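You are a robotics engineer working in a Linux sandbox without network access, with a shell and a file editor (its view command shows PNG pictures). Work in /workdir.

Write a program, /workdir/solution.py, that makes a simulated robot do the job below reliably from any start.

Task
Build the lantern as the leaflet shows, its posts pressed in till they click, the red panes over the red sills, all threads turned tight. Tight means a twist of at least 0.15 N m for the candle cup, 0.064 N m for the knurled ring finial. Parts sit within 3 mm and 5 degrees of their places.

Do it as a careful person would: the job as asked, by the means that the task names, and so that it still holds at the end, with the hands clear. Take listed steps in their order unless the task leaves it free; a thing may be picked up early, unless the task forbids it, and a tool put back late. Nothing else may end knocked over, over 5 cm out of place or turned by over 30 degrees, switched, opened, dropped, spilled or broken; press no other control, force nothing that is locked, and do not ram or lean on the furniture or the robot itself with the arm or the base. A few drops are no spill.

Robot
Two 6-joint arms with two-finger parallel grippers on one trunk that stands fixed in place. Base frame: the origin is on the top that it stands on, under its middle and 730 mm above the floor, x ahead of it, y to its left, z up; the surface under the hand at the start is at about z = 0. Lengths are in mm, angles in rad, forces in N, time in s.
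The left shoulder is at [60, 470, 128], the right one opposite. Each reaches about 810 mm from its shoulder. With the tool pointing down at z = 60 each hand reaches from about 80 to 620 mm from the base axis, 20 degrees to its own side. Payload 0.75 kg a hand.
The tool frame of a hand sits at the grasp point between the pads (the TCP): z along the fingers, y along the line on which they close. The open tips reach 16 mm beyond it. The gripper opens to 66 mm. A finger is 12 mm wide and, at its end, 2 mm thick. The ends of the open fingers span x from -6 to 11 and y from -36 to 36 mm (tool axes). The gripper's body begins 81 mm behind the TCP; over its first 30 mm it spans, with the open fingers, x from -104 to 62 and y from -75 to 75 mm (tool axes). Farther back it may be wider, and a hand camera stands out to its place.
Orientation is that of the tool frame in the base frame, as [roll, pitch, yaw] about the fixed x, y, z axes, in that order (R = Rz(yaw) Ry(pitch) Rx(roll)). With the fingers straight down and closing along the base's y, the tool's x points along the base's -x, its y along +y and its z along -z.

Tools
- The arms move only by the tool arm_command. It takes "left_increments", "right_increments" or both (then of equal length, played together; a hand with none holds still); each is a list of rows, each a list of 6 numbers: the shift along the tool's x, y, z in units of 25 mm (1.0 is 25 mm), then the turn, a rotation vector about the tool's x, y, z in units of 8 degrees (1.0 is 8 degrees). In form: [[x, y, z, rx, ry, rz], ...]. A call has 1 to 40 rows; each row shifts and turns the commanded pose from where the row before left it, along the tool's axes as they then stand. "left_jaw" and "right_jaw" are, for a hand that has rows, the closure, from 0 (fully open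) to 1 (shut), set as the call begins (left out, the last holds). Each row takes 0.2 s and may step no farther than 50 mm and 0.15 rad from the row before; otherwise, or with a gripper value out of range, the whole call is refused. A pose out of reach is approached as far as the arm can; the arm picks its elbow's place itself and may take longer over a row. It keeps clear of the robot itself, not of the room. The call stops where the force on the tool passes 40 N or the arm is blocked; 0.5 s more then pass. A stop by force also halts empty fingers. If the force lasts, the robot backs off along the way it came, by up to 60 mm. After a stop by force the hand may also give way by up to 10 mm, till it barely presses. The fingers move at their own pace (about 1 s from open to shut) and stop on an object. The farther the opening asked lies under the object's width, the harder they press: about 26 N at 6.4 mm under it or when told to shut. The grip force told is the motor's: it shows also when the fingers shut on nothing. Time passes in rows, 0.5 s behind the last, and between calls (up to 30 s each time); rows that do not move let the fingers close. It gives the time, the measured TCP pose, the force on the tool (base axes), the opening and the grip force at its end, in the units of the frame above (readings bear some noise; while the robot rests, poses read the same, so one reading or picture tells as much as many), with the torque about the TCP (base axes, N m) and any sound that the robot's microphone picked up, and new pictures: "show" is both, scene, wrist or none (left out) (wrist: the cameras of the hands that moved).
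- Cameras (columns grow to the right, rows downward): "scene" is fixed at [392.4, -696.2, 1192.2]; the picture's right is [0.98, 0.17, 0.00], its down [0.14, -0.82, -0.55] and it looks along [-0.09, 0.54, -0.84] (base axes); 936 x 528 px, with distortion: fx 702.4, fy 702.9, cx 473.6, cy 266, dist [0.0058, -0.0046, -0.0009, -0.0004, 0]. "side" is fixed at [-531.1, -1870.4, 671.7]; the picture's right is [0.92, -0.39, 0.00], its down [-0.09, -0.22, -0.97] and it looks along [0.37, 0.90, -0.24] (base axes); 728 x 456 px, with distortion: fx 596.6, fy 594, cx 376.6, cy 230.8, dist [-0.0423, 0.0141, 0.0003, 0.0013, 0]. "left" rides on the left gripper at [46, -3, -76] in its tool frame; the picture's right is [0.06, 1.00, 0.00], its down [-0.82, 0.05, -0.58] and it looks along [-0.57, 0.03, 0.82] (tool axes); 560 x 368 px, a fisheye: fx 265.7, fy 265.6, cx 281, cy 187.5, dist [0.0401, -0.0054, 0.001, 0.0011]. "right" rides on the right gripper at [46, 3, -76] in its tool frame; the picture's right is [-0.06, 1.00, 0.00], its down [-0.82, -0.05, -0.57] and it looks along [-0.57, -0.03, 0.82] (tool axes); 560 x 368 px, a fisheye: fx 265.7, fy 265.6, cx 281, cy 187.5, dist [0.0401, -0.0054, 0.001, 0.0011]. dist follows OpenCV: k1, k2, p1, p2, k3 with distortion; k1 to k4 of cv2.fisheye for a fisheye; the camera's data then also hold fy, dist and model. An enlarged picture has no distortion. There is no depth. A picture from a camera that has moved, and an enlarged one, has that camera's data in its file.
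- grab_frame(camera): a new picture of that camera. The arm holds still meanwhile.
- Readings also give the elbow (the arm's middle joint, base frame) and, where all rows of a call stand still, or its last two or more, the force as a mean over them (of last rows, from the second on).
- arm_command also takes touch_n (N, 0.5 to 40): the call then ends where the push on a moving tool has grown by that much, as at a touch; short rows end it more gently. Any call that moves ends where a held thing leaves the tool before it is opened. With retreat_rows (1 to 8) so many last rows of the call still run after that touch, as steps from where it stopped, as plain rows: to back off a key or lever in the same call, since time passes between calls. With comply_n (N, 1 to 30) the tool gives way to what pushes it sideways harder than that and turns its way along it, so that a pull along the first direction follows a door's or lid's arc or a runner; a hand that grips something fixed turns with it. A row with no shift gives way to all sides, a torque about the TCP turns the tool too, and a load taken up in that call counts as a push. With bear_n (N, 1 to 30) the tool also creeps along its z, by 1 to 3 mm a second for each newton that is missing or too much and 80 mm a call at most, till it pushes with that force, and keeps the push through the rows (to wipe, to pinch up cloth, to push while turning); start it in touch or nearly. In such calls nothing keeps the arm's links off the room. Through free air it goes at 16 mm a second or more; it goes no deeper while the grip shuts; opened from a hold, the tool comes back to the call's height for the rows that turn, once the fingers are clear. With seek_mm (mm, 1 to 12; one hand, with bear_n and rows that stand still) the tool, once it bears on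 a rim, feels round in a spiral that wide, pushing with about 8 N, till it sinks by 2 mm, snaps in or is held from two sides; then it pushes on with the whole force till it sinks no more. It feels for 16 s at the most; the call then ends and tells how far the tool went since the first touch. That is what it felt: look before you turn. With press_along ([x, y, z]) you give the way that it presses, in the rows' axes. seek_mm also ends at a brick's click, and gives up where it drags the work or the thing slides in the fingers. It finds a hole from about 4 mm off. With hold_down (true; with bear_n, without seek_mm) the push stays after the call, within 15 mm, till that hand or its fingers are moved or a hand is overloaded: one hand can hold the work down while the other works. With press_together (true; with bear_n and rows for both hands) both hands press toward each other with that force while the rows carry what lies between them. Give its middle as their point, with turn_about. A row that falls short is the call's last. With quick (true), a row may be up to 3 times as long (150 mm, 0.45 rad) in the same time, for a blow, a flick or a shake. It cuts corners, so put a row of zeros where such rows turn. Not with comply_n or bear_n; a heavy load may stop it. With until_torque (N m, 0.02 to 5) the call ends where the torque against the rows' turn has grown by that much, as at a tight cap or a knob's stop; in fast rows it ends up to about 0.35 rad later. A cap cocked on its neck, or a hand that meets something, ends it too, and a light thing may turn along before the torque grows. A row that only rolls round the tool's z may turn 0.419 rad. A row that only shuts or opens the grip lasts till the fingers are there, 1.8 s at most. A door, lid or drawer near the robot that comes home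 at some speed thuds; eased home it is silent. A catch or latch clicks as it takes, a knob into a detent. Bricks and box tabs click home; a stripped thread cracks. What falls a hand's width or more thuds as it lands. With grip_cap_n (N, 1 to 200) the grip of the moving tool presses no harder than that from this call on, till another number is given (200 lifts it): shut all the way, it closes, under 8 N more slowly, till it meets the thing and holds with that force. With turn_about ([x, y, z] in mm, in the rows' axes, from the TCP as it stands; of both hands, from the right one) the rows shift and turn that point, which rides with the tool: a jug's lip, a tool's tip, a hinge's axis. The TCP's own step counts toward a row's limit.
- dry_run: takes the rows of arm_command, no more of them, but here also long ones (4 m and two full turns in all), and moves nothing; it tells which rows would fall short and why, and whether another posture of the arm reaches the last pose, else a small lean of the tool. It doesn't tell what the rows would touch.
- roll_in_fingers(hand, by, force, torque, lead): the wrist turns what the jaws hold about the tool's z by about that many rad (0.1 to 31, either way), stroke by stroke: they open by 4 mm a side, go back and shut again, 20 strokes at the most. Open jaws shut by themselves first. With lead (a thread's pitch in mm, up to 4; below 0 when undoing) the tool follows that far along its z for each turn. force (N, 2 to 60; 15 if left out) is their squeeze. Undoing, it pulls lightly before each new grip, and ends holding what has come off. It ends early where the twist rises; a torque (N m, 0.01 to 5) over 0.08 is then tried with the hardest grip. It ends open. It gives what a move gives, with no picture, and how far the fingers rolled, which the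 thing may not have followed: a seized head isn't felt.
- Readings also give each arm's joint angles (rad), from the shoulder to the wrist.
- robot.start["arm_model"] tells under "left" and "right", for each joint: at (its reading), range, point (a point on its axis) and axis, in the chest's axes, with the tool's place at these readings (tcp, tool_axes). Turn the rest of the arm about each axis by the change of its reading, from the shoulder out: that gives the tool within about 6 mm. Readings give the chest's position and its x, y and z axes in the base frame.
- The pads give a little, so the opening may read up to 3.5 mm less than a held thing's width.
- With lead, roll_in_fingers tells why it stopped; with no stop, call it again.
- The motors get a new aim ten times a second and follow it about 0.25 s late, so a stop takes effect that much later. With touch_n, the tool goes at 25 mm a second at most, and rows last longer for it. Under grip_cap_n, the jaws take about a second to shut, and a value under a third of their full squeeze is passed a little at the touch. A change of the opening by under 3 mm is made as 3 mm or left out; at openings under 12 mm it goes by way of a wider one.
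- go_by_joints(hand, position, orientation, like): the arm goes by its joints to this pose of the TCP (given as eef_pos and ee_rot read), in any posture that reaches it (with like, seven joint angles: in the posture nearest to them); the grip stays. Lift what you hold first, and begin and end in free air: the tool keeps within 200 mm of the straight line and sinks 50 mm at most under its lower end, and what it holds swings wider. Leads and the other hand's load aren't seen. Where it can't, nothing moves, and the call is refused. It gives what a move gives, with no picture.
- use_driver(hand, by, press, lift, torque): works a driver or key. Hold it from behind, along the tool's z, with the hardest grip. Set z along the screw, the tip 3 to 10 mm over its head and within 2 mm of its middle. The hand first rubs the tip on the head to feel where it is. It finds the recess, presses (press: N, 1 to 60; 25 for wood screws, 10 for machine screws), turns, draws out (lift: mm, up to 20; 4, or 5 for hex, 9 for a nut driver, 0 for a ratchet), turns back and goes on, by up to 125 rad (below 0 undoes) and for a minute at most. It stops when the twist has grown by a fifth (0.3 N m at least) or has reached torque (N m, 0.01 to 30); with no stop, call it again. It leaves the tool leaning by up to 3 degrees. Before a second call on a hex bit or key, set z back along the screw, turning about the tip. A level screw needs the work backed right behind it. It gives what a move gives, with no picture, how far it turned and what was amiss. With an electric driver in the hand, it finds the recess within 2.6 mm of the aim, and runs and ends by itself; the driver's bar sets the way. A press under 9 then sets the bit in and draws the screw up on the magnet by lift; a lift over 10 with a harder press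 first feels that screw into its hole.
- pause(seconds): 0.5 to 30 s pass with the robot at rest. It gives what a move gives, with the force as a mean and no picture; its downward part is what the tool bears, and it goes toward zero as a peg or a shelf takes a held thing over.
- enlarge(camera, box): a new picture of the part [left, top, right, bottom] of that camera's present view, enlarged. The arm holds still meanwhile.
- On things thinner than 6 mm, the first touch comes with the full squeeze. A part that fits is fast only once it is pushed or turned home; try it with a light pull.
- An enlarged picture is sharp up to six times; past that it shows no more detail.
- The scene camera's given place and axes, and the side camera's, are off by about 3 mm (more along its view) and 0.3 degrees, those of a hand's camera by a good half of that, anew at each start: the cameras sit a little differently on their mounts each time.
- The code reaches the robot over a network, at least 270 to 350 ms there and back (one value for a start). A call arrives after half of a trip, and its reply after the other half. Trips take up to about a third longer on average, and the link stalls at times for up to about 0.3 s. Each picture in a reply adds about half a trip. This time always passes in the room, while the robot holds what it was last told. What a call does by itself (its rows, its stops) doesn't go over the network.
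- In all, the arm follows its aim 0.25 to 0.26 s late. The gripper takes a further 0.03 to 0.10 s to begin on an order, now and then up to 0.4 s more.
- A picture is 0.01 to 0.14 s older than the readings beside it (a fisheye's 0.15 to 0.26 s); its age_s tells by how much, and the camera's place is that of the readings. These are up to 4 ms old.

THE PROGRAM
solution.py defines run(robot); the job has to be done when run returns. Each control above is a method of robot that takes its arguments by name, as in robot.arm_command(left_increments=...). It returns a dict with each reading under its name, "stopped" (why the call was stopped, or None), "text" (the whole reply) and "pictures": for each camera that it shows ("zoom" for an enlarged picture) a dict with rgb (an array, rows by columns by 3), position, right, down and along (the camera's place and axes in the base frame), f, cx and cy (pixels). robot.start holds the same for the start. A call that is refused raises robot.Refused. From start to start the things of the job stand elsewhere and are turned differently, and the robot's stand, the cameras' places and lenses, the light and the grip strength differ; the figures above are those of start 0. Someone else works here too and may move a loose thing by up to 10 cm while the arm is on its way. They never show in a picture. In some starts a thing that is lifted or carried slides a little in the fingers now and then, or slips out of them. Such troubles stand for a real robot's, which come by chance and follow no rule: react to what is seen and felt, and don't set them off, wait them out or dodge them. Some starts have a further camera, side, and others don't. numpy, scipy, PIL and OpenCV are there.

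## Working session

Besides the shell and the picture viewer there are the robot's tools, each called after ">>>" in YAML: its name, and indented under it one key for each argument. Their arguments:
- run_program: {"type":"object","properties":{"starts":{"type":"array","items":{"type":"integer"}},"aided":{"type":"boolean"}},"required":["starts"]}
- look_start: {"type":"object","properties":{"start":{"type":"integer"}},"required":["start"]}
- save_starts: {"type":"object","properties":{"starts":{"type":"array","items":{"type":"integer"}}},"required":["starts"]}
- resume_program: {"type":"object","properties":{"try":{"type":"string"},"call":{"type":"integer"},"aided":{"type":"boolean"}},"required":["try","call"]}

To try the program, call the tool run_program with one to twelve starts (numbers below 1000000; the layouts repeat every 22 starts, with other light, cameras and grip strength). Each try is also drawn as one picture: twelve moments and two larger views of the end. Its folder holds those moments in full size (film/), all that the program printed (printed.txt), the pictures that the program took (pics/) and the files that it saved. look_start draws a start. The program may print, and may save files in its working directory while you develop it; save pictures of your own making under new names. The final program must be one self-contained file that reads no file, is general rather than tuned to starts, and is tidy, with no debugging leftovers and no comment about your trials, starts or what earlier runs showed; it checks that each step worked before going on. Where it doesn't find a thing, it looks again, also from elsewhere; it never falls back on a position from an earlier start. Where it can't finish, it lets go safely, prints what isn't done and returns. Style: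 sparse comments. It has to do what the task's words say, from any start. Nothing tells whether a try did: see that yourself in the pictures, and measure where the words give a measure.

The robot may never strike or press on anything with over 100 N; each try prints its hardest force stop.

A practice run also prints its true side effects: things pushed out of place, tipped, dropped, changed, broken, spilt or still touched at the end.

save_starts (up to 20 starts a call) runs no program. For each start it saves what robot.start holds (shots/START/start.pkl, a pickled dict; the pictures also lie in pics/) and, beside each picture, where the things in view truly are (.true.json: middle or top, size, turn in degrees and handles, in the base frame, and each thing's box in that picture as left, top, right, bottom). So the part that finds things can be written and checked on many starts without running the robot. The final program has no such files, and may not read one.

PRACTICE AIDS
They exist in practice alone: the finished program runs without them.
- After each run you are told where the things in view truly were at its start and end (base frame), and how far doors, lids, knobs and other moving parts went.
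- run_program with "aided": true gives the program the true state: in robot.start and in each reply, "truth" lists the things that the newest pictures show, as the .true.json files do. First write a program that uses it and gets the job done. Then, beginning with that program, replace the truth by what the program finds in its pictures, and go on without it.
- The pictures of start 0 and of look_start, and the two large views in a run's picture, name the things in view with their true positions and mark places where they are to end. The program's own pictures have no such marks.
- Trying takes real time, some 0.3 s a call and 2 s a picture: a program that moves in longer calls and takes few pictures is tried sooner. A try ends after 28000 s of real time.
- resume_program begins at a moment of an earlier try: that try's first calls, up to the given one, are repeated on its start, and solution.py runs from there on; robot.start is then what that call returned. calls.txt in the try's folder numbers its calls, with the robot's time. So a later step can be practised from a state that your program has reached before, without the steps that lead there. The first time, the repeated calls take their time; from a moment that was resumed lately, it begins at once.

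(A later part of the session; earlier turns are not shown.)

```bash
cd /workdir && ls && wc -l src/*.py && cat src/a_core.py src/b_view.py
```

```text
aims.py
cal1.py
cal2.py
cal3.py
cal4.py
cal5.py
calls.py
dev.py
devtools.py
ed.py
exp1.py
exp10.py
exp11.py
exp12.py
exp2.py
exp3.py
exp4.py
exp5.py
exp6.py
exp7.py
exp8.py
exp9.py
lg.py
m_base.py
m_fin.py
m_parts.py
m_parts2.py
mk.sh
mont.py
o1.txt
o2.txt
old
pics
rec.py
runs
runv.py
shots
sim.py
solution.py
src
start0
t1.py
t2.py
t3.py
t4.py
t5.py
t6.py
t7.py
t8.py
tab.py
tm.py
v
  100 src/a_core.py
   64 src/b_view.py
  264 src/c_fit.py
  144 src/d_parts.py
  269 src/e_arm.py
   50 src/f_kinds.py
  237 src/g_bench.py
  113 src/h_find.py
  287 src/i_hands.py
  384 src/j_job.py
 1912 total
from contextlib import suppress

import cv2
import numpy as np
from scipy.spatial import ConvexHull
from scipy.spatial.transform import Rotation

DEG = np.pi / 180
EX, EY, EZ = np.eye(3)


class Trouble(Exception):
    """A step did not go as planned."""


# ---------------------------------------------------------------- geometry

def norm(v):
    return np.linalg.norm(v, axis=-1)


def unit(v):
    return np.asarray(v, float) / np.maximum(norm(v), 1e-12)[..., None]


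def rot(v):
    v = np.array(v, float)
    return Rotation.from_rotvec(v.reshape(-1, 3)).as_matrix().reshape(v.shape + (3,))


def rotvec(R):
    return Rotation.from_matrix(np.array(R).reshape(-1, 3, 3)).as_rotvec().reshape(R.shape[:-1])


def rx(a):
    return rot(np.multiply.outer(a, EX))


def ry(a):
    return rot(np.multiply.outer(a, EY))


def rz(a):
    return rot(np.multiply.outer(a, EZ))


def pose(R=np.eye(3), p=(0, 0, 0)):
    T = np.zeros(np.broadcast_shapes(np.shape(R)[:-2], np.shape(p)[:-1]) + (4, 4))
    T[..., :3, :3], T[..., :3, 3], T[..., 3, 3] = R, p, 1
    return T


def shift(p):
    return pose(p=p)


def inv(T):
    R = T[..., :3, :3].swapaxes(-1, -2)
    return pose(R, -(R @ T[..., :3, 3:])[..., 0])


def apply(T, P):
    """Points P carried by pose T; many poses give one set of points each."""
    P = np.asarray(P, float)
    return P @ T[..., :3, :3].swapaxes(-1, -2) + (T[..., None, :3, 3] if P.ndim > 1 else T[..., :3, 3])


def gap(A, B):
    """Shift and turn, in base axes, that take pose A to pose B."""
    turn = rotvec(B[..., :3, :3] @ A[..., :3, :3].swapaxes(-1, -2))
    return np.concatenate([B[..., :3, 3] - A[..., :3, 3], turn], -1)


def moved(T, d):
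    return pose(rot(d[..., 3:]) @ T[..., :3, :3], T[..., :3, 3] + d[..., :3])


def wrap(a, period=2 * np.pi):
    return (a + period / 2) % period - period / 2


def heading(v):
    return np.arctan2(v[..., 1], v[..., 0])


def polar(r, a, z=0.0):
    return np.stack(np.broadcast_arrays(r * np.cos(a), r * np.sin(a), z), -1).astype(float)


def around(n):
    return np.arange(n) * 2 * np.pi / n


def grid(*axes):
    return np.stack(np.meshgrid(*axes, indexing='ij'), -1).reshape(-1, len(axes)).astype(float)


def down(yaw=0.0, lean=0.0):
    """Tool axes with the fingers down; the camera looks toward yaw, and lean tips the fingers that way."""
    return rz(yaw) @ ry(np.pi - lean)


# ---------------------------------------------------------------- pictures

class View:
    """One picture and its camera; T is the camera's pose in the base frame."""

    def __init__(self, data):
        self.rgb = data['rgb']
        self.size = np.array(self.rgb.shape[1::-1])
        self.f = np.array([data['f'], data.get('fy', data['f'])])
        self.c = np.array([data['cx'], data['cy']])
        self.kind, self.dist = data.get('model'), np.array(data.get('dist', ()), float)
        axes = np.array([data['right'], data['down'], data['along']], float).T
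        self.T = pose(rot(rotvec(axes)), data['position'])
        self.blockers, self.cache = [], {}

    def pixels(self, C):
        z = np.maximum(C[..., 2:], 1e-3)
        xy = C[..., :2] / z
        if self.kind == 'fisheye':
            r = np.maximum(np.linalg.norm(C[..., :2], axis=-1, keepdims=True), 1e-9)
            t = np.minimum(np.arctan2(r, C[..., 2:]), 1.7)
            xy = C[..., :2] / r * t * np.polyval(np.r_[self.dist[::-1], 1], t * t)
        elif self.kind:
            k1, k2, p1, p2, k3 = self.dist
            x, y = np.moveaxis(np.clip(xy, -1.3, 1.3), -1, 0)
            r2 = x * x + y * y
            g = r2 * (k1 + r2 * (k2 + r2 * k3))
            xy = xy + np.stack([x * g + 2 * p1 * x * y + p2 * (r2 + 2 * x * x),
                                y * g + 2 * p2 * x * y + p1 * (r2 + 2 * y * y)], -1)
        return xy * self.f + self.c

    def project(self, P):
        return self.pixels(apply(inv(self.T), P))

    def rays(self, uv):
        uv = np.asarray(uv, float)
        flat = uv.reshape(-1, 1, 2)
        K = np.array([[self.f[0], 0, self.c[0]], [0, self.f[1], self.c[1]], [0, 0, 1]])
        if self.kind == 'fisheye':
            xy = cv2.fisheye.undistortPoints(flat, K, self.dist)
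        else:
            xy = cv2.undistortPoints(flat, K, self.dist if self.kind else None)
        d = np.c_[xy.reshape(-1, 2), np.ones(len(flat))] @ self.T[:3, :3].T
        return unit(d).reshape(uv.shape[:-1] + (3,))

    def on_plane(self, uv, z):
        d = self.rays(uv)
        return self.T[:3, 3] + d * ((z - self.T[2, 3]) / d[..., 2:])

    def inside(self, uv, margin=0):
        return ((uv >= margin) & (uv <= self.size - 1 - margin)).all(-1)

    def scale(self, p):
        """Pixels to the millimetre at point p."""
        C = apply(inv(self.T), p)
        return self.f[0] / max(np.linalg.norm(C) if self.kind == 'fisheye' else C[2], 1)

    def box(self, points, margin=4):
        uv = self.project(points)
        lo = np.clip(uv.min(0) - margin, 0, self.size - 24)
        hi = np.clip(uv.max(0) + margin, lo + 24, self.size)
        return [int(v) for v in np.r_[lo, hi]]
```

```bash
cd /workdir && cat src/e_arm.py src/f_kinds.py
```

```text
# ---------------------------------------------------------------- the arms

JAW, FINGER_TIP, PAD = 66.0, 16.0, np.array([2.5, 0, 11.0])
JOINT_LOW = np.array([-2.6, -0.9, 0.3, -2.3, 0.25, -2.9])
JOINT_HIGH = np.array([2.6, 1.33, 2.65, 2.3, 2.1, 2.9])
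JOINT_PLAY = np.array([[0, 3], [-1, 13], [-3, 10], [0, 3], [0, 5], [0, 5]]) * 1e-3  # middle and half width
JOINT_JITTER = np.array([1.2, 2.5, 2.5, 2, 2.5, 3]) * 1e-3
JOINT_GIVE = 1 / np.array([100, 265, 260, 40, 120, 20]) * 1e-3  # rad per N mm
SUBSETS = grid(*[(0, 1)] * 6)


def finger_shape(side):
    s = Shape()
    cuts = [[(x, side * (0.075 * (FINGER_TIP - z) + y), z) for x in xs for y in (0, thick)] for z, xs, thick in (
        (FINGER_TIP, (-3.5, 8.5), 2), (-30, (-17, 18), 17), (-40, (-20, 21), 20), (-45, (-22, 26), 20),
        (-53, (-24, 27.5), 20), (-62, (-22, 22), 20), (-82, (-18, 20), 20))]
    s.solid(np.vstack(cuts[:3]))
    s.solid(np.vstack(cuts[2:]))
    return s.done()


def blocks_shape(spacing, *blocks):
    s = Shape()
    for block in blocks:
        s.solid(grid(*block) if len(block) == 3 else block)
    return s.done(spacing)


FINGERS = finger_shape(1), finger_shape(-1)
PALM = blocks_shape(18, ((-27, 27), (-78, 78), (-110, -79)), ((27, 63), (-12, 12), (-96, -66)),
                    ((-105, -27), (-32, 32), (-136, -81)), ((-36, 30), (-36, 36), (-232, -110)))
FOREARM = blocks_shape(40, ((-30, 30), (-42, 42), (-25, 300)))
UPPER_ARM = blocks_shape(45, np.vstack([rectangle(28, 38, 60), grid((-84, 30), (-40, 40), (265, 330))]))
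ARM_SHAPES = [UPPER_ARM, FOREARM, PALM, *FINGERS]


class Chain:
    """Kinematics of one arm: waist, shoulder, elbow and a wrist of three joints."""

    def __init__(self, model, chest):
        self.shoulder, elbow, wrist = apply(chest, np.array(model['point'])[[1, 3, 5]])
        self.upper, self.fore = norm(elbow - self.shoulder), norm(wrist - elbow)
        self.hand = norm(apply(chest, model['tcp']) - wrist)

    def frames(self, q):
        waist = rz(q[..., 0])
        upper = pose(waist @ ry(q[..., 1]), self.shoulder)
        fore = upper @ pose(ry(q[..., 2]), EZ * self.upper)
        wrist = pose(rz(q[..., 3]) @ ry(q[..., 4]) @ rz(q[..., 5]), EZ * self.fore)
        return upper, fore, fore @ wrist @ shift(EZ * self.hand)

    def fk(self, q):
        return self.frames(q)[2]

    def ik(self, T):
        d = T[..., :3, 3] - self.hand * T[..., :3, 2] - self.shoulder
        a, b, c = self.upper, self.fore, norm(d)
        bend = np.arccos(np.clip((c * c - a * a - b * b) / (2 * a * b), -1, 1))
        lift = np.arccos(d[..., 2] / c) - np.arctan2(b * np.sin(bend), a + b * np.cos(bend))
        W = (rz(heading(d)) @ ry(lift + bend)).swapaxes(-1, -2) @ T[..., :3, :3]
        return np.stack([heading(d), lift, bend, heading(W[..., 2]), np.arccos(np.clip(W[..., 2, 2], -1, 1)),
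                         np.arctan2(W[..., 2, 1], -W[..., 2, 0])], -1)

    def jacobian(self, q):
        return gap(self.fk(q), self.fk(q + 1e-5 * np.eye(6))).T / 1e-5


def within_limits(q, slack=0.0):
    return ((q > JOINT_LOW - slack) & (q < JOINT_HIGH + slack)).all(-1)


class Arm:
    """One arm. It learns where it truly is from its camera, and how far its joints trail their aims."""

    ERRORS = np.array([0.03, 0.015, 0.015, 0.05, 0.02, 0.06, 7, 7, 1.5, 2, 2, 2, 0.004, 0.004, 0.004])

    def __init__(self, robot, name):
        self.robot, self.name, start = robot, name, robot.start
        self.chain = Chain(start['arm_model'][name], pose(np.array(start['chest axes']).T, start['chest position']))
        self.foot, self.heard = shift(self.chain.shoulder * [1, 1, 0]), set()
        self.read(start)
        self.aim, self.play, self.play_doubt = self.q.copy(), JOINT_PLAY.copy(), np.eye(2) * np.full((6, 1, 1), 0.003 ** 2)
        self.lens = View(start['pictures'][name])
        self.mount = inv(self.chain.fk(self.q)) @ self.lens.T
        self.held, self.hold, self.least_opening = None, None, 0.0
        self.forget()

    def forget(self):
        self.errors, self.doubt, self.sightings, self.bias = np.zeros(15), np.diag(self.ERRORS ** 2), [], np.eye(4)

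    def read(self, reply):
        self.reply = reply
        self.heard.update(str(reply.get('heard')).replace(',', ' ').split())
        T = pose(Rotation.from_euler('xyz', reply[self.name + '_ee_rot']).as_matrix(), reply[self.name + '_eef_pos'])
        self.q, self.opening = self.chain.ik(T), reply[self.name + '_grip_width']

    def frames(self, q=None):
        q = self.q if q is None else q
        return [self.bias @ shift(self.errors[6:9]) @ T for T in self.chain.frames(q + self.errors[:6])]

    def tool(self, q=None):
        return self.frames(q)[2]

    def solve(self, T):
        return self.chain.ik(inv(self.bias @ shift(self.errors[6:9])) @ T) - self.errors[:6]

    def parts(self, q=None, opening=None):
        upper, fore, tool = self.frames(q)
        half = EY * (self.opening if opening is None else opening) / 2
        return list(zip(ARM_SHAPES, (upper, fore, tool, tool @ shift(half), tool @ shift(-half))))

    def bulk(self, q=None):
        return self.parts(q) + ([(self.held.shape, self.tool(q) @ self.hold)] if self.held else [])

    def camera_on_tool(self):
        return pose(rot(self.errors[12:]), self.errors[9:12]) @ self.mount

    def camera_tool(self, q, errors):
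        """The tool's pose as it would follow from its camera's, for a set of errors."""
        T = shift(errors[..., 6:9]) @ self.chain.fk(q + errors[..., :6])
        return T @ pose(rot(errors[..., 12:]), errors[..., 9:12])

    def slopes(self, q):
        T = self.camera_tool(q, self.errors)
        nudged = self.camera_tool(q[..., None, :], self.errors + 1e-5 * np.eye(15))
        return T, gap(T[..., None, :, :], nudged).swapaxes(-1, -2) / 1e-5

    def spread(self):
        """How far the camera may be from where it is thought to be."""
        J = self.slopes(self.q)[1]
        return np.sqrt(np.diag(J @ self.doubt @ J.T) + np.repeat([1.2, 0.005], 3) ** 2)

    def learn(self, camera, info):
        """Takes in a measured pose of the camera."""
        cov = np.linalg.inv(info + np.diag(np.repeat([50, 0.3], 3) ** -2.0)) + np.diag(np.repeat([0.5, 0.002], 3) ** 2)
        alike = [s for s in self.sightings if np.abs(s[0] - self.q).max() < 0.08]
        self.sightings = [s for s in self.sightings if all(s is not a for a in alike[1:])]
        self.sightings.append((self.q, camera @ inv(self.mount), np.linalg.inv(cov)))
        q, seen, W = (np.array(v) for v in zip(*self.sightings))
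        for _ in range(4):
            T, J = self.slopes(q)
            e = gap(T, seen)
            trust = 1 / (1 + np.einsum('ni,nij,nj->n', e, W, e) / 30)
            JW = J.swapaxes(1, 2) @ W * trust[:, None, None]
            self.doubt = np.linalg.inv((JW @ J).sum(0) + np.diag(self.ERRORS ** -2))
            self.errors = self.errors + self.doubt @ ((JW @ e[..., None]).sum(0)[:, 0] - self.errors / self.ERRORS ** 2)
        self.bias = camera @ inv(self.camera_tool(self.q, self.errors) @ self.mount)

    def steps(self, path, pace):
        """A path of joint angles, from here on, cut into even steps of about pace millimetres."""
        path = np.vstack([self.q, path])
        fine = np.vstack([path[:1]] + [np.linspace(a, b, 9)[1:] for a, b in zip(path[:-1], path[1:])])
        T = self.chain.fk(fine)
        d = gap(T[:-1], T[1:])
        size = np.max([norm(d[:, :3]), 300 * norm(d[:, 3:]), 200 * np.abs(np.diff(fine, axis=0)).max(1)], 0)
        along = np.r_[0, np.cumsum(size + 1e-9)]
        at = np.linspace(0, along[-1], int(along[-1] / pace) + 2)
        return np.stack([np.interp(at, along, v) for v in fine.T], 1)

    def send(self, aims, jaw=None, **options):
        """Gives the arm a row of aims; tells whether it went through them all."""
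        aims = [*aims, aims[-1], aims[-1]]
        if jaw is not None:
            options[self.name + '_jaw'] = float(np.clip(1 - jaw / JAW, 0, 1))
        while aims:
            turn = self.chain.fk(np.array([self.aim, aims[0]]))
            d = gap(*turn)
            count = int(max(norm(d[:3]) / 45, norm(d[3:]) / 0.14)) + 1
            aims[:1] = np.linspace(self.aim, aims[0], count + 1)[1:]
            T = self.chain.fk(np.array([self.aim] + aims[:40]))
            D = inv(T[:-1]) @ T[1:]
            rows = np.c_[D[:, :3, 3] / 25, rotvec(D[:, :3, :3]) / (8 * DEG)]
            fits = (norm(rows[:, :3]) < 1.9) & (norm(rows[:, 3:]) * 8 * DEG < 0.145)
            count = len(rows) if fits.all() else int(np.argmin(fits))
            self.read(self.robot.arm_command(**{self.name + '_increments': rows[:count].tolist()}, **options))
            self.aim, aims = aims[count - 1], aims[count:]
            stopped = self.reply['stopped'] or 'out of reach' in self.reply['text']
            if stopped:
                self.aim = self.q.copy()
            if self.held and self.opening < self.least_opening:
                raise Trouble('the %s slipped' % self.held.name)
            if stopped:
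                return False
        return True

    def lead(self, q, way):
        """How far each aim has to lie ahead of its joint to move it one way (1) or the other (-1)."""
        reach = norm((self.chain.fk(q)[..., :3, 3] - self.chain.shoulder)[..., :2])
        weight = np.multiply.outer(np.maximum(reach - 280, 0), [0, 4e-5, 0, 0, 0, 0])
        return self.play[:, 0] - weight + way * (self.play[:, 1] + weight)

    def learn_play(self, before, way):
        gone = self.q - before
        miss = self.aim - self.q - self.lead(self.q, way)
        stuck = way * gone < 0.001
        miss = np.clip(miss + 0.002 * way * stuck, -0.03, 0.03)
        drift = np.minimum(0.0004 + 0.02 * np.abs(gone).max(), 0.005)
        P = self.play_doubt + np.diag([drift, 0.25 * drift]) ** 2
        h = np.c_[np.ones(6), way] * ((np.abs(way) == 1) & (~stuck | (way * miss > 0)))[:, None]
        Ph = np.einsum('jab,jb->ja', P, h)
        gain = Ph / ((Ph * h).sum(1) + JOINT_JITTER ** 2)[:, None]
        self.play = np.maximum(self.play + gain * miss[:, None], [-1, 0.001])
        self.play_doubt = P - gain[:, :, None] * Ph[:, None, :]

    def follow(self, path, pace=26, push=None, free=True, **options):
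        """Moves along a path of joint angles, each aim led by its joint's play; push is a force to end with."""
        Q, before, ways = self.steps(path, pace), self.q, [np.zeros(6)]
        for step in np.diff(Q, axis=0):
            ways.append(np.clip(ways[-1] + step / 0.002, -1, 1))
        aims = Q + self.lead(Q, np.array(ways[1:2] + ways[1:]))
        if push is not None:
            load = JOINT_GIVE * (push @ self.chain.jacobian(Q[-1])[:3])
            load += self.lead(Q[-1], np.clip(load / 0.004, -1, 1))
            aims = np.vstack([aims, np.linspace(aims[-1], Q[-1] + load, int(norm(push) / 3) + 2)[1:]])
        done = self.send(aims, **options)
        if done and free and push is None:
            self.learn_play(before, ways[-1])
        return done

    def nudge(self, change, learn=True):
        """Turns some joints a little, while the aims of the others rest within their play."""
        before, way = self.q, np.sign(change)
        taut = before + self.lead(before, 0.6 * way)
        done = self.send(np.linspace(taut, before + change + self.lead(before, way), int(np.abs(change).max() / 0.008) + 3))
        if done and learn:
            self.learn_play(before, way)
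        return done

    def settle(self, T, point=PAD, above=0.0, within=(0.7, 1.8, 0.7 * DEG), tries=7):
        """Creeps up on pose T, by as few joints as will do; within: across, in height, in angle at a point of the tool.

        With above, it stays that much higher, at a place from which the shoulder alone lowers it through T."""
        for attempt in range(tries + 1):
            here = self.tool() @ shift(point)
            J = gap(here, self.tool(self.q + 1e-5 * np.eye(6)) @ shift(point)).T / 1e-5
            W = np.diag(1 / np.repeat(within, (2, 1, 3)))
            e = gap(here, T @ shift(point))
            if above:
                W[:2, 2] = -J[:2, 1] / J[2, 1] / within[0]
                e = e + J[:, 1] / J[2, 1] * above
            A, e = W @ J * SUBSETS[:, None], W @ e
            changes = np.linalg.pinv(A) @ e * SUBSETS
            left = norm(np.einsum('sij,sj->si', A, changes) - e) ** 2 + 0.5 * ((A * JOINT_JITTER) ** 2).sum((1, 2))
            if np.abs(e).max() < 1 or left.argmin() == 0:
                return True
            if attempt == tries or not self.nudge(changes[left.argmin()]):
                return False

    def dip(self, depth):
        """Lowers the tool by the shoulder alone, so that it keeps its place across."""
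        return self.nudge(np.eye(6)[1] * depth / -self.chain.jacobian(self.q)[2, 1], learn=False)

    def line(self, T):
        """Joint angles along the straight way to pose T."""
        here = self.tool()
        d = gap(here, T)
        count = int(max(norm(d[:3]) / 10, norm(d[3:]) / 0.05)) + 1
        Q = self.solve(moved(here, np.linspace(0, 1, count + 1)[1:, None] * d))
        if not within_limits(Q, 0.12).all() or np.abs(np.diff(np.vstack([self.q, Q]), axis=0)).max() > 0.6:
            raise Trouble('the %s arm cannot reach there' % self.name)
        return Q

    def slide(self, T, pace=12, **options):
        return self.follow(self.line(T), pace, **options)

    def grip(self, opening, force=200):
        self.send([self.aim], jaw=opening, grip_cap_n=force)


# ---------------------------------------------------------------- how each kind of part is gripped

UNFIT = 100.0


class Kind:
    """A kind of part: the tilts at which it may be laid down, and others at which it may be found.

    grips: (width, yaws, contacts, cost), where cost(lean, contact) rates a grip for placing."""

    def __init__(self, shape, turns, safe, likely, *grips, axis=EX):
        def ways(tilts, step):
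            return [rz(yaw * DEG) @ rot(axis * tilt * DEG) for tilt in tilts
                    for yaw in range(0, 360 if tilt % 180 else 360 // turns, step)]

        self.shape, self.turns, self.grips = shape, pose(rz(around(turns))), []
        self.lies, self.rests = ways(safe, 45), ways(safe + likely, 15)
        for width, yaws, contacts, cost in grips:
            for yaw, lean in grid(yaws, range(-170, 181, 10)):
                for contact in contacts:
                    G = pose(down(yaw * DEG, lean * DEG), contact) @ shift(-PAD)
                    P, half = apply(inv(G), shape.points), EY * (width / 2 + 1)
                    if PALM.distance(P, 9).min() > 6 and min(FINGERS[0].distance(P - half, 9).min(),
                                                             FINGERS[1].distance(P + half, 9).min()) > 0:
                        self.grips.append((G, width, cost(lean, contact)))


def prefer(value, best, low, high, rate):
    return rate * abs(value - best) if low <= value <= high else UNFIT


def on_axis(*heights):
    return [(0, 0, z) for z in heights]


POSTS = Kind(POST, 6, [90], [0, 75, 105], (18.4, [30], on_axis(102, 80, 56, 32),
             lambda lean, at: prefer(lean, 20, 0, 60, 0.1) + prefer(at[2], 102, 50, 110, 0.05)))
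PANES = Kind(PANE, 2, [90], [0, 75], (2, [90], [(0, y, z) for y in (-12, 0, 12) for z in (91, 50, 15)],
                             lambda lean, at: prefer(lean, 10, -60, 60, 0.03) + prefer(at[2], 91, 80, 100, 0) + abs(at[1]) / 12),
             (58, [0], on_axis(90, 50, 15), lambda lean, at: 4 + prefer(lean, 20, -60, 70, 0.03) + prefer(at[2], 90, 80, 100, 0)), axis=EY)
CUPS = Kind(CUP, 24, [0], [46, 180], (44.4, [0], on_axis(22), lambda lean, at: prefer(lean, 10, -40, 50, 0.05)))
CANDLES = Kind(CANDLE, 24, [0, 90], [180], (36, [0], on_axis(32, 12),
                                          lambda lean, at: prefer(lean, 20, -60, 70, 0.04) + prefer(at[2], 32, 30, 40, 0)))
RINGS = Kind(RING, 6, [0], [], (11.35, [0], [(0, SILL_CIRCLE, 6.5)], lambda lean, at: prefer(lean, 10, -40, 50, 0.05)),
             (11.35, [0], [(0, -SILL_CIRCLE, 6.5)], lambda lean, at: prefer(lean, 10, -40, 50, 0.05)))
DOMES = Kind(DOME, 6, [0], [8], (23.8, [0, 20, 40], on_axis(77), lambda lean, at: prefer(lean, 25, -30, 80, 0.04)))
FINIALS = Kind(FINIAL, 2, [0, 104], [], (24.2, range(0, 180, 30), on_axis(8), lambda lean, at: prefer(lean, 45, -30, 95, 0.03)),
               (28.4, [90], [(0, y, 28) for y in (-2, 2)], lambda lean, at: UNFIT))
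```

```bash
cd /workdir && cat src/c_fit.py src/d_parts.py
```

```text
# ---------------------------------------------------------------- edge models

def polygon(r, n, z=0.0, turn=0.0, at=(0, 0, 0)):
    return polar(r, turn + around(n), z) + at


def rectangle(x, y, z=0.0):
    return np.array([[x, y, z], [-x, y, z], [-x, -y, z], [x, -y, z]], float)


class Shape:
    """Edges that show in pictures, round walls that show as outlines, and convex solids that hide things."""

    def __init__(self):
        self.lines, self.walls, self.tubes, self.solids = [], [], [], []

    def line(self, a, b, weight=1.0):
        self.lines.append(np.r_[a, b, weight])

    def loop(self, points, weight=1.0):
        for a, b in zip(points, np.roll(points, -1, 0)):
            self.line(a, b, weight)

    def circle(self, r, z, weight=1.0, at=(0, 0, 0)):
        self.loop(polygon(r * 1.002, 40, z, at=at), weight)

    def solid(self, points):
        self.solids.append(ConvexHull(points))

    def prism(self, low, high, top=1.0, sides=1.0, foot=0.0):
        self.solid(np.vstack([low, high]))
        for points, weight in ((high, top), (low, foot)):
            if weight:
                self.loop(points, weight)
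        for a, b in zip(low, high) if sides else ():
            self.line(a, b, sides)

    def wall(self, profile, weight=1.0, solid=True, at=(0, 0, 0)):
        """A smooth round wall through the points (r, z), about an axis along z."""
        r, z = np.array(profile, float).T
        slope = np.gradient(r, z)
        for i in range(len(r) - 1 if weight else 0):
            self.walls.append([r[i], z[i], slope[i], r[i + 1], z[i + 1], slope[i + 1], weight, at[0], at[1]])
        if solid:
            self.solid(np.vstack([polygon(a, 14, b, at=at) for a, b in profile]))

    def tube(self, points, r, weight=1.0):
        self.tubes += [np.r_[a, b, weight, r] for a, b in zip(points[:-1], points[1:])]

    def done(self, spacing=8):
        self.lines, self.walls = np.reshape(self.lines, (-1, 7)), np.reshape(self.walls, (-1, 9))
        self.tubes = np.reshape(self.tubes, (-1, 8))
        planes = [h.equations[np.unique(h.equations.round(3) + 0.0, axis=0, return_index=True)[1]] for h in self.solids]
        self.planes = np.vstack(planes).astype(np.float32)
        self.starts = np.cumsum([0] + [len(p) for p in planes[:-1]])
        self.corners = np.vstack([h.points[h.vertices] for h in self.solids])
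        self.low, self.high = self.corners.min(0), self.corners.max(0)
        self.middle = (self.low + self.high) / 2
        P = np.vstack([np.linspace(a, np.linspace(b, c, int(2 * norm(c - b) / spacing) + 2),
                                   int(2 * max(norm(b - a), norm(c - a)) / spacing) + 2).reshape(-1, 3)
                       for h in self.solids for a, b, c in h.points[h.simplices]])
        P = P[np.argsort(-norm(P - self.middle))]
        self.points = P[np.unique(np.round(P / spacing), axis=0, return_index=True)[1]]
        return self

    def distance(self, P, cap):
        """How far each point lies outside, as far as that is less than cap."""
        d = np.maximum(self.low - P, P - self.high).max(1)
        near = d < cap
        heights = P[near].astype(np.float32) @ self.planes[:, :3].T + self.planes[:, 3]
        d[near] = np.maximum(np.maximum.reduceat(heights, self.starts, 1).min(1), d[near])
        return d

    def segments(self, eye):
        r0, z0, s0, r1, z1, s1, weight, x, y = self.walls.T
        ex, ey, at = eye[0] - x, eye[1] - y, np.c_[x, y, 0 * x]
        c0, c1 = ((r + s * (eye[2] - z)) / np.maximum(np.hypot(ex, ey), 1e-6) for r, z, s in ((r0, z0, s0), (r1, z1, s1)))
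        weight = weight * (np.maximum(np.abs(c0), np.abs(c1)) < 0.98)
        A, B = self.tubes[:, :3], self.tubes[:, 3:6]
        aside = unit(np.cross(B - A, eye - (A + B) / 2)) * self.tubes[:, 7:]
        out = [self.lines]
        for side in (-1, 1):
            a0, a1 = (np.arctan2(ey, ex) + side * np.arccos(np.clip(c, -1, 1)) for c in (c0, c1))
            out.append(np.c_[polar(r0, a0, z0) + at, polar(r1, a1, z1) + at, weight])
            out.append(np.c_[A + side * aside, B + side * aside, self.tubes[:, 6]])
        return np.vstack(out)

    def hides(self, eye, P, margin=-0.25):
        ray = np.where(np.abs(P - eye) < 1e-9, 1e-9, P - eye)
        a, b = (self.low - 3 - eye) / ray, (self.high + 3 - eye) / ray
        hidden = np.maximum(np.minimum(a, b).max(1), 0) < np.minimum(np.maximum(a, b).min(1), 1)
        if hidden.any():
            near, far = (X.astype(np.float32) @ self.planes[:, :3].T + (self.planes[:, 3] - np.float32(margin))
                         for X in (P[hidden], eye))
            t = near / np.where(near == far, np.float32(1e-6), near - far)
            enter = np.maximum.reduceat(np.where(near > 0, np.where(far > 0, 2, t), 0), self.starts, 1)
            hidden[hidden] = (enter < np.minimum.reduceat(np.where(far > 0, t, 1), self.starts, 1)).any(1)
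        return hidden


def outline(view, shape, T, others=(), step=5.0, bare=False):
    """Visible edge points of a shape at pose T: points, directions (both in base axes) and weights."""
    eye = view.T[:3, 3]
    S = shape.segments(apply(inv(T), eye))
    S = S[S[:, 6] > 0]
    A, B = apply(T, S[:, :3]), apply(T, S[:, 3:6])
    a, b = view.project(A), view.project(B)
    ends = np.r_[0, np.cumsum(np.minimum(np.linalg.norm(b - a, axis=1), 1500))]
    at = np.arange(0.5 * step, ends[-1], step)
    index = np.searchsorted(ends, at) - 1
    t = (at - ends[index]) / np.maximum(np.diff(ends)[index], 1e-9)
    D = (B - A)[index]
    P, weight = A[index] + D * t[:, None], S[index, 6]
    keep = apply(inv(view.T), P)[:, 2] > 10
    blockers = [(shape, T, -0.25)] + [(s, U, -0.25) for s, U in others if s is not shape or U is not T]
    if not bare:
        keep &= view.inside(view.project(P), 4)
        blockers += [(s, view.T @ U, margin) for s, U, margin in view.blockers]
    for s, U, margin in blockers:
        if keep.any():
            R, p = U[:3, :3], U[:3, 3]
            keep[keep] = ~s.hides((eye - p) @ R, (P[keep] - p) @ R, margin)
    return P[keep], unit(D[keep]), weight[keep]


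def smooth(view, blur):
    if ('smooth', blur) not in view.cache:
        view.cache['smooth', blur] = cv2.GaussianBlur(np.log(view.rgb.astype(np.float32) + 40), (0, 0), blur)
    return view.cache['smooth', blur]


def edge_maps(view, spread):
    """How clearly an edge of each of 8 directions passes within some pixels of each pixel."""
    if ('maps', spread) not in view.cache:
        image = smooth(view, 1.0)
        gx, gy = (cv2.Sobel(image, cv2.CV_32F, i, 1 - i) / 8 for i in (1, 0))
        xx, yy, xy = (cv2.GaussianBlur(v.sum(2), (0, 0), 0.8) for v in (gx * gx, gy * gy, gx * gy))
        size, angle = np.sqrt(np.hypot(xx - yy, 2 * xy)), np.arctan2(2 * xy, xx - yy)
        clear = size ** 2 / (size ** 2 + (0.03 + 2 * np.median(size)) ** 2)
        disc = cv2.getStructuringElement(cv2.MORPH_ELLIPSE, (2 * int(spread * 0.6) + 1,) * 2)
        maps = np.array([cv2.GaussianBlur(cv2.dilate(clear * np.maximum(np.cos(angle - k * np.pi / 4), 0) ** 2, disc),
                                          (0, 0), 0.5 * spread) for k in range(8)], np.float32)
        view.cache['maps', spread] = maps - 0.7 * maps.mean(0)
    return view.cache['maps', spread]


def normals(view, P, D):
    uv = view.project(P)
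    along = unit(view.project(P + 0.2 * D) - uv)
    return uv, along, along[..., ::-1] * [-1, 1]


def match(view, P, D, weight, motions, spread):
    """Scores many rigid motions of a set of edge points."""
    maps = edge_maps(view, spread)
    normal = normals(view, P, D)[2]
    bins = np.round(np.arctan2(normal[:, 1], normal[:, 0]) * 8 / np.pi).astype(int) % 8
    M = (inv(view.T) @ motions).astype(np.float32)
    uv = view.pixels(np.einsum('hij,nj->hni', M[:, :3, :3], P.astype(np.float32), optimize=True) + M[:, None, :3, 3])
    u, v = np.moveaxis(np.clip(np.rint(uv), 0, view.size - 1).astype(int), -1, 0)
    return (maps[bins, v, u] * view.inside(uv, 2)) @ weight


def edge_candidates(view, uv, along, normal, reach, count=5):
    """Offsets and clearness of the strongest edges across each model edge."""
    blur = 0.7 if reach < 9 else 1.0 if reach < 20 else 1.6
    d = np.arange(-np.ceil(reach) - 2, np.ceil(reach) + 3)
    grid = uv[:, None] + normal[:, None] * d[:, None]
    profile = sum(cv2.remap(smooth(view, blur), (grid + s * blur * along[:, None]).astype(np.float32), None,
                            cv2.INTER_CUBIC, borderMode=cv2.BORDER_REPLICATE) for s in (-3, -1.5, 0, 1.5, 3)) / 5
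    g = np.linalg.norm(profile[:, 2:] - profile[:, :-2], axis=2) * blur
    a, b, c = g[:, :-2], g[:, 1:-1], g[:, 2:]
    offset = d[2:-2] + np.clip(0.5 * (a - c) / np.minimum(a - 2 * b + c, -1e-9), -0.5, 0.5)
    floor = 0.02 + 2 * np.percentile(g, 30)
    clear = b * b / (b * b + floor ** 2) * (b >= a) * (b > c) * (0.4 + 0.6 * b / (b.max(1, keepdims=True) + 1e-9))
    best = np.argsort(-clear, 1)[:, :count]
    return np.take_along_axis(offset, best, 1), np.take_along_axis(clear, best, 1)


def motion(frame, x):
    """Rigid motions from shifts and turns along a frame's axes."""
    return frame @ pose(rot(x[..., 3:]), x[..., :3]) @ inv(frame)


class Fit:
    """Moves a rigid group of things, [(shape, pose)], till its edges lie on those of the pictures.

    sigma, six spreads or their covariance, says how far it may be off along and about the axes of frame."""

    def __init__(self, views, things, frame, sigma, others=(), search=True, reach=9, x=(0,) * 6, polish=True):
        self.views, self.things, self.frame, self.others = views, things, frame, list(others)
        self.prior = np.linalg.inv(np.diag(np.square(sigma) + 1e-12) if np.ndim(sigma) == 1 else sigma)
        self.x, self.info = np.array(x, float), np.zeros((6, 6))
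        self.match = self.score = self.proof = self.count = 0
        if search:
            self.search()
        for reach, width in ((reach, 0.35 * reach), (5, 1.3), (3, 0.8)) if polish else ():
            self.refine(reach, width)
        self.M = motion(frame, self.x)
        self.T = self.M @ things[0][1]
        self.cov = np.linalg.inv(self.info + self.prior)

    def samples(self, view, step):
        M = motion(self.frame, self.x)
        things = [(s, M @ T) for s, T in self.things]
        parts = [outline(view, s, T, things + self.others, step) for s, T in things]
        return [np.concatenate(v) for v in zip(*parts)]

    def slopes(self, view, P, normal):
        """Pixels across each edge for each unit of the six motions."""
        uv = view.project(P)
        g = np.stack([((view.project(P + 0.1 * e) - uv) * normal).sum(1) / 0.1 for e in np.eye(3)], 1)
        R = self.frame[:3, :3]
        return np.c_[g @ R, np.cross(P - self.frame[:3, 3] - R @ self.x[:3], g) @ R]

    def search(self, tries=1500):
        rng = np.random.default_rng(0)
        sets = []
        for view in self.views:
            P, D, w = self.samples(view, 6)
            if len(P) > 8:
                pick = rng.permutation(len(P))[:max(90, 260 // len(self.views))]
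                sets.append((view, P[pick], D[pick], w[pick], self.slopes(view, P[pick], normals(view, P[pick], D[pick])[2])))
        if not sets:
            return
        J = np.vstack([s[4] for s in sets])
        H = J.T @ J / len(J)
        X, cov = np.zeros((1, 6)), 1.7 * np.linalg.inv(self.prior)
        spread = np.sqrt(np.trace(H @ cov))
        for tolerance in [t for t in (16, 10, 6, 4) if t < 0.6 * spread] + [2.5, 2.5]:
            X = np.vstack([X, X[rng.integers(len(X), size=tries)] + rng.normal(size=(tries, 6)) @ np.linalg.cholesky(cov).T])
            M = motion(self.frame, X)
            score = sum(match(v, P, D, w, M, tolerance) for v, P, D, w, _ in sets) / sum(s[3].sum() for s in sets)
            order = np.argsort(0.004 * (X @ self.prior * X).sum(1) - score)
            X, self.match = X[order[:25]], score[order[0]]
            cov = np.linalg.inv(H / (0.3 * tolerance) ** 2 + 4 * self.prior)
        self.x = X[0]

    def refine(self, reach, width):
        rows = []
        for view in self.views:
            P, D, w = self.samples(view, 5)
            if len(P):
                uv, along, normal = normals(view, P, D)
                rows.append((self.slopes(view, P, normal), w, heading(normal)) + edge_candidates(view, uv, along, normal, reach))
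        if not rows:
            return
        J, w, slant, offset, clear = (np.concatenate(v) for v in zip(*rows))
        dx = np.zeros(6)
        for s in np.geomspace(width, 0.55 * width, 7):
            near = clear * np.exp(-0.5 * ((offset - (J @ dx)[:, None]) / s) ** 2) + 1e-12
            found = near.sum(1)
            k = w * found / (found + 0.12) / (s * s * 12)
            self.info = (J * k[:, None]).T @ J
            target = (near * offset).sum(1) / found
            dx = np.linalg.solve(self.info + self.prior, (k * target) @ J - self.prior @ self.x)
        self.x = self.x + dx
        near = clear * np.exp(-0.5 * ((offset - (J @ dx)[:, None]) / 1.0) ** 2)
        met = np.minimum(1.5 * near.max(1), 1)
        self.score, self.count = met @ w / w.sum(), len(w)
        sectors = w[:, None] * np.cos(slant[:, None] - around(6) / 2) ** 8
        self.proof = (met @ sectors / (sectors.sum(0) + 2)).min()


# ---------------------------------------------------------------- the kit's parts (mm)

BOARD_TOP = 10.0
POST_CIRCLE, SOCKET_FLOOR, SOCKET_TOP, SILL_TOP, STUD_TOP = 68.0, 8.0, 21.0, 24.0, 16.4
SILL_CIRCLE = POST_CIRCLE * np.cos(30 * DEG)
POST_FOOT, POST_LENGTH, POST_SHOULDER = 10.0, 125.0, 116.0
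PANE_HALF, PANE_HEIGHT = 29.0, 100.0
DOME_PLATE, DOME_NECK, DOME_STUD = 7.0, 85.0, 93.0
CUP_FOOT, RING_SEAT, DOME_SEAT = 8.8, 126.0, 128.0
POST_HOLES = [(x, y) for y in (165, 225, 285) for x in (-50, -115)]
PANE_SLOTS = [(x, y) for y in (-200, -290) for x in (60, -15, -90)]
POST_RACK, PANE_RACK = (-82.5, 225, 57.5, 85, 12), (-15, -245, 95, 85, 20)


def board_shape():
    s = Shape()
    s.prism(rectangle(165, 410, -BOARD_TOP), rectangle(165, 410), 0.5, 0, 0.2)
    s.loop(rectangle(161, 406))
    for x, y, dx, dy, h in (POST_RACK, PANE_RACK):
        s.prism(rectangle(dx, dy) + [x, y, 0], rectangle(dx, dy, h) + [x, y, 0], 1, 0.5, 0.3)
    return s.done(500)


def base_shape():
    s = Shape()
    s.prism(polygon(89.5, 6), polygon(89.5, 6, 4), 1, 0, 0.4)
    s.prism(polygon(83.2, 6, 4), polygon(83.2, 6, SOCKET_FLOOR), 0.4, 0, 0)
    for k in range(6):
        at = polar(POST_CIRCLE, k * 60 * DEG)
        corners = [polygon(r, 6, z, 30 * DEG, at) for r in (13.36, 8.24) for z in (SOCKET_FLOOR, SOCKET_TOP)]
        s.loop(corners[1])
        s.loop(corners[3], 1.5)
        for j in range(6):
            s.solid(np.vstack([c[[j - 1, j]] for c in corners]))
            s.line(corners[0][j], corners[1][j], 0.4)
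        T = pose(rz((k * 60 + 30) * DEG)) @ shift(EX * SILL_CIRCLE)
        s.prism(apply(T, rectangle(4.85, 22.4, SOCKET_FLOOR)), apply(T, rectangle(4.85, 22.4, SILL_TOP)), 1, 0, 0)
    s.wall([(3, SOCKET_FLOOR), (3, STUD_TOP - 1)])
    s.circle(2, STUD_TOP)
    return s.done(500)


def post_shape():
    s = Shape()
    s.prism(polygon(7.9, 6, 0, 30 * DEG), polygon(7.9, 6, 12, 30 * DEG), 0, 0.5, 0.5)
    s.wall([(10.5, 12), (10.5, 13.5)], 0)
    s.circle(10.5, 13.5, 1.5)
    s.wall([(4.6, 13.5), (4.6, 110)], 0)
    s.wall([(3, POST_SHOULDER), (3, 121)])
    s.wall([(3, 121), (0.8, POST_LENGTH)])
    for k in range(6):
        T = pose(rz((k * 60 + 30) * DEG))

        def pair(x, y, z):
            return [apply(T @ pose(rz(-side * 30 * DEG)), [x, side * y, z]) for side in (-1, 1)]
        low, high, top = pair(9.18, 1.56, 13.5), pair(9.18, 1.56, 109.6), pair(9.2, 2.95, POST_SHOULDER)
        ridge, tip = apply(T, [[9.67, 0, 13.5], [9.67, 0, POST_SHOULDER]]), apply(T, [5.9, 0, POST_SHOULDER])
        s.solid(np.vstack([low, high, top, ridge, tip, pair(4.6, 1.56, 13.5), pair(4.6, 1.56, 109.6)]))
        s.line(*ridge, 0.5)
        for a, b, c in zip(low, high, top):
            s.line(a, b)
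            s.line(b, c)
        s.loop([ridge[1], top[0], tip, top[1]], 1.5)
    return s.done()


def pane_shape():
    s = Shape()
    s.prism(rectangle(1, PANE_HALF), rectangle(1, PANE_HALF, PANE_HEIGHT), 1, 1, 1)
    return s.done()


def ring_shape():
    s = Shape()
    for k in range(6):
        at = polar(POST_CIRCLE, k * 60 * DEG)
        s.wall([(9.8, 0), (9.8, 9)], 0.5, at=at)
        s.circle(3.75, 9, 2, at)
        T = pose(rz((k * 60 + 30) * DEG))
        s.solid(apply(T, [[x, y * x * 0.577, z] for x in (53.25, 64.6) for y in (-1, 1) for z in (0, 9)]))
        for z, weight in ((9, 1), (0, 0.4)):
            arc = polar(9.8, (k * 60 + np.linspace(-85, 85, 14)) * DEG, z) + at
            for a, b in zip(arc[:-1], arc[1:]):
                s.line(a, b, weight)
            for x in (53.25, 64.6):
                s.line(apply(T, [x, -25, z]), apply(T, [x, 25, z]), weight)
    return s.done()


def dome_shape():
    s = Shape()
    s.prism(polygon(74, 6, DOME_PLATE), polygon(74, 6, 9.6), 1, 0, 0.7)
    s.wall([(47, 9.6), (49.6, 20), (51, 29), (47.7, 38), (41.3, 48), (27.2, 58), (14.3, 65.5)], 0.6)
    s.wall([(11.9, 68), (11.9, DOME_NECK)])
    s.wall([(3, DOME_NECK), (3, DOME_STUD - 1)])
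    for r, z, weight in ((47.3, 9.6, 0.4), (38.85, 50.4, 0.6), (14.3, 65.5, 0.6), (11.9, 68, 0.6),
                         (11.9, DOME_NECK, 1.5), (2, DOME_STUD, 1.5)):
        s.circle(r, z, weight)
    return s.done()


def cup_shape():
    s = Shape()
    for r, z, weight in ((22.2, 30, 1.5), (19.9, 30, 1.5), (22.2, 12.8, 0.7), (11.1, 0, 0.4)):
        s.circle(r, z, weight)
    s.wall([(22.2, 12.8), (22.2, 30)], 0.7, solid=False)
    s.wall([(11.1, 0), (11.1, 12.8)], 0.5)
    s.wall([(22.2, 12.8), (22.2, 14)], 0)
    corners = [polygon(r, 12, z) for r in (22.2, 20.7) for z in (12.8, 30)]
    for j in range(12):
        s.solid(np.vstack([c[[j - 1, j]] for c in corners]))
    return s.done()


def candle_shape(body=1.0):
    s = Shape()
    s.wall([(18, 2), (18, 44.5)], body)
    s.wall([(16, 0), (18, 2)], 0)
    s.wall([(18, 44.5), (16.5, 45.7)], 0)
    for r, z, weight in ((17.8, 45, 1), (18, 2, 0.5), (16, 0, 0.7)):
        s.circle(r, z, weight * body)
    s.tube([EZ * 46.5, EZ * 52], 0.7, 1 - body)
    return s.done()


def finial_shape(loop_weight=1.0):
    s = Shape()
    s.wall([(12.1, 0), (12.1, 13)])
    s.wall([(12.1, 13), (4, 16)], 0)
    for r, z in ((12.1, 0), (12.1, 13), (3.8, 0)):
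        s.circle(r, z)
    a = np.linspace(-60, 240, 25) * DEG
    loop = np.c_[11.8 * np.cos(a), 0 * a, 27.9 + 11.8 * np.sin(a)]
    s.tube(loop, 2.4, loop_weight)
    for ends in zip(loop[:-3:3], loop[3::3]):
        s.solid(np.vstack([p + 1.6 * np.r_[np.eye(3), -np.eye(3)] for p in ends]))
    return s.done()


BOARD, BASE, POST, PANE, RING = board_shape(), base_shape(), post_shape(), pane_shape(), ring_shape()
DOME, CUP, CANDLE, FINIAL = dome_shape(), cup_shape(), candle_shape(), finial_shape()
WICK, KNURL = candle_shape(0), finial_shape(0)
```

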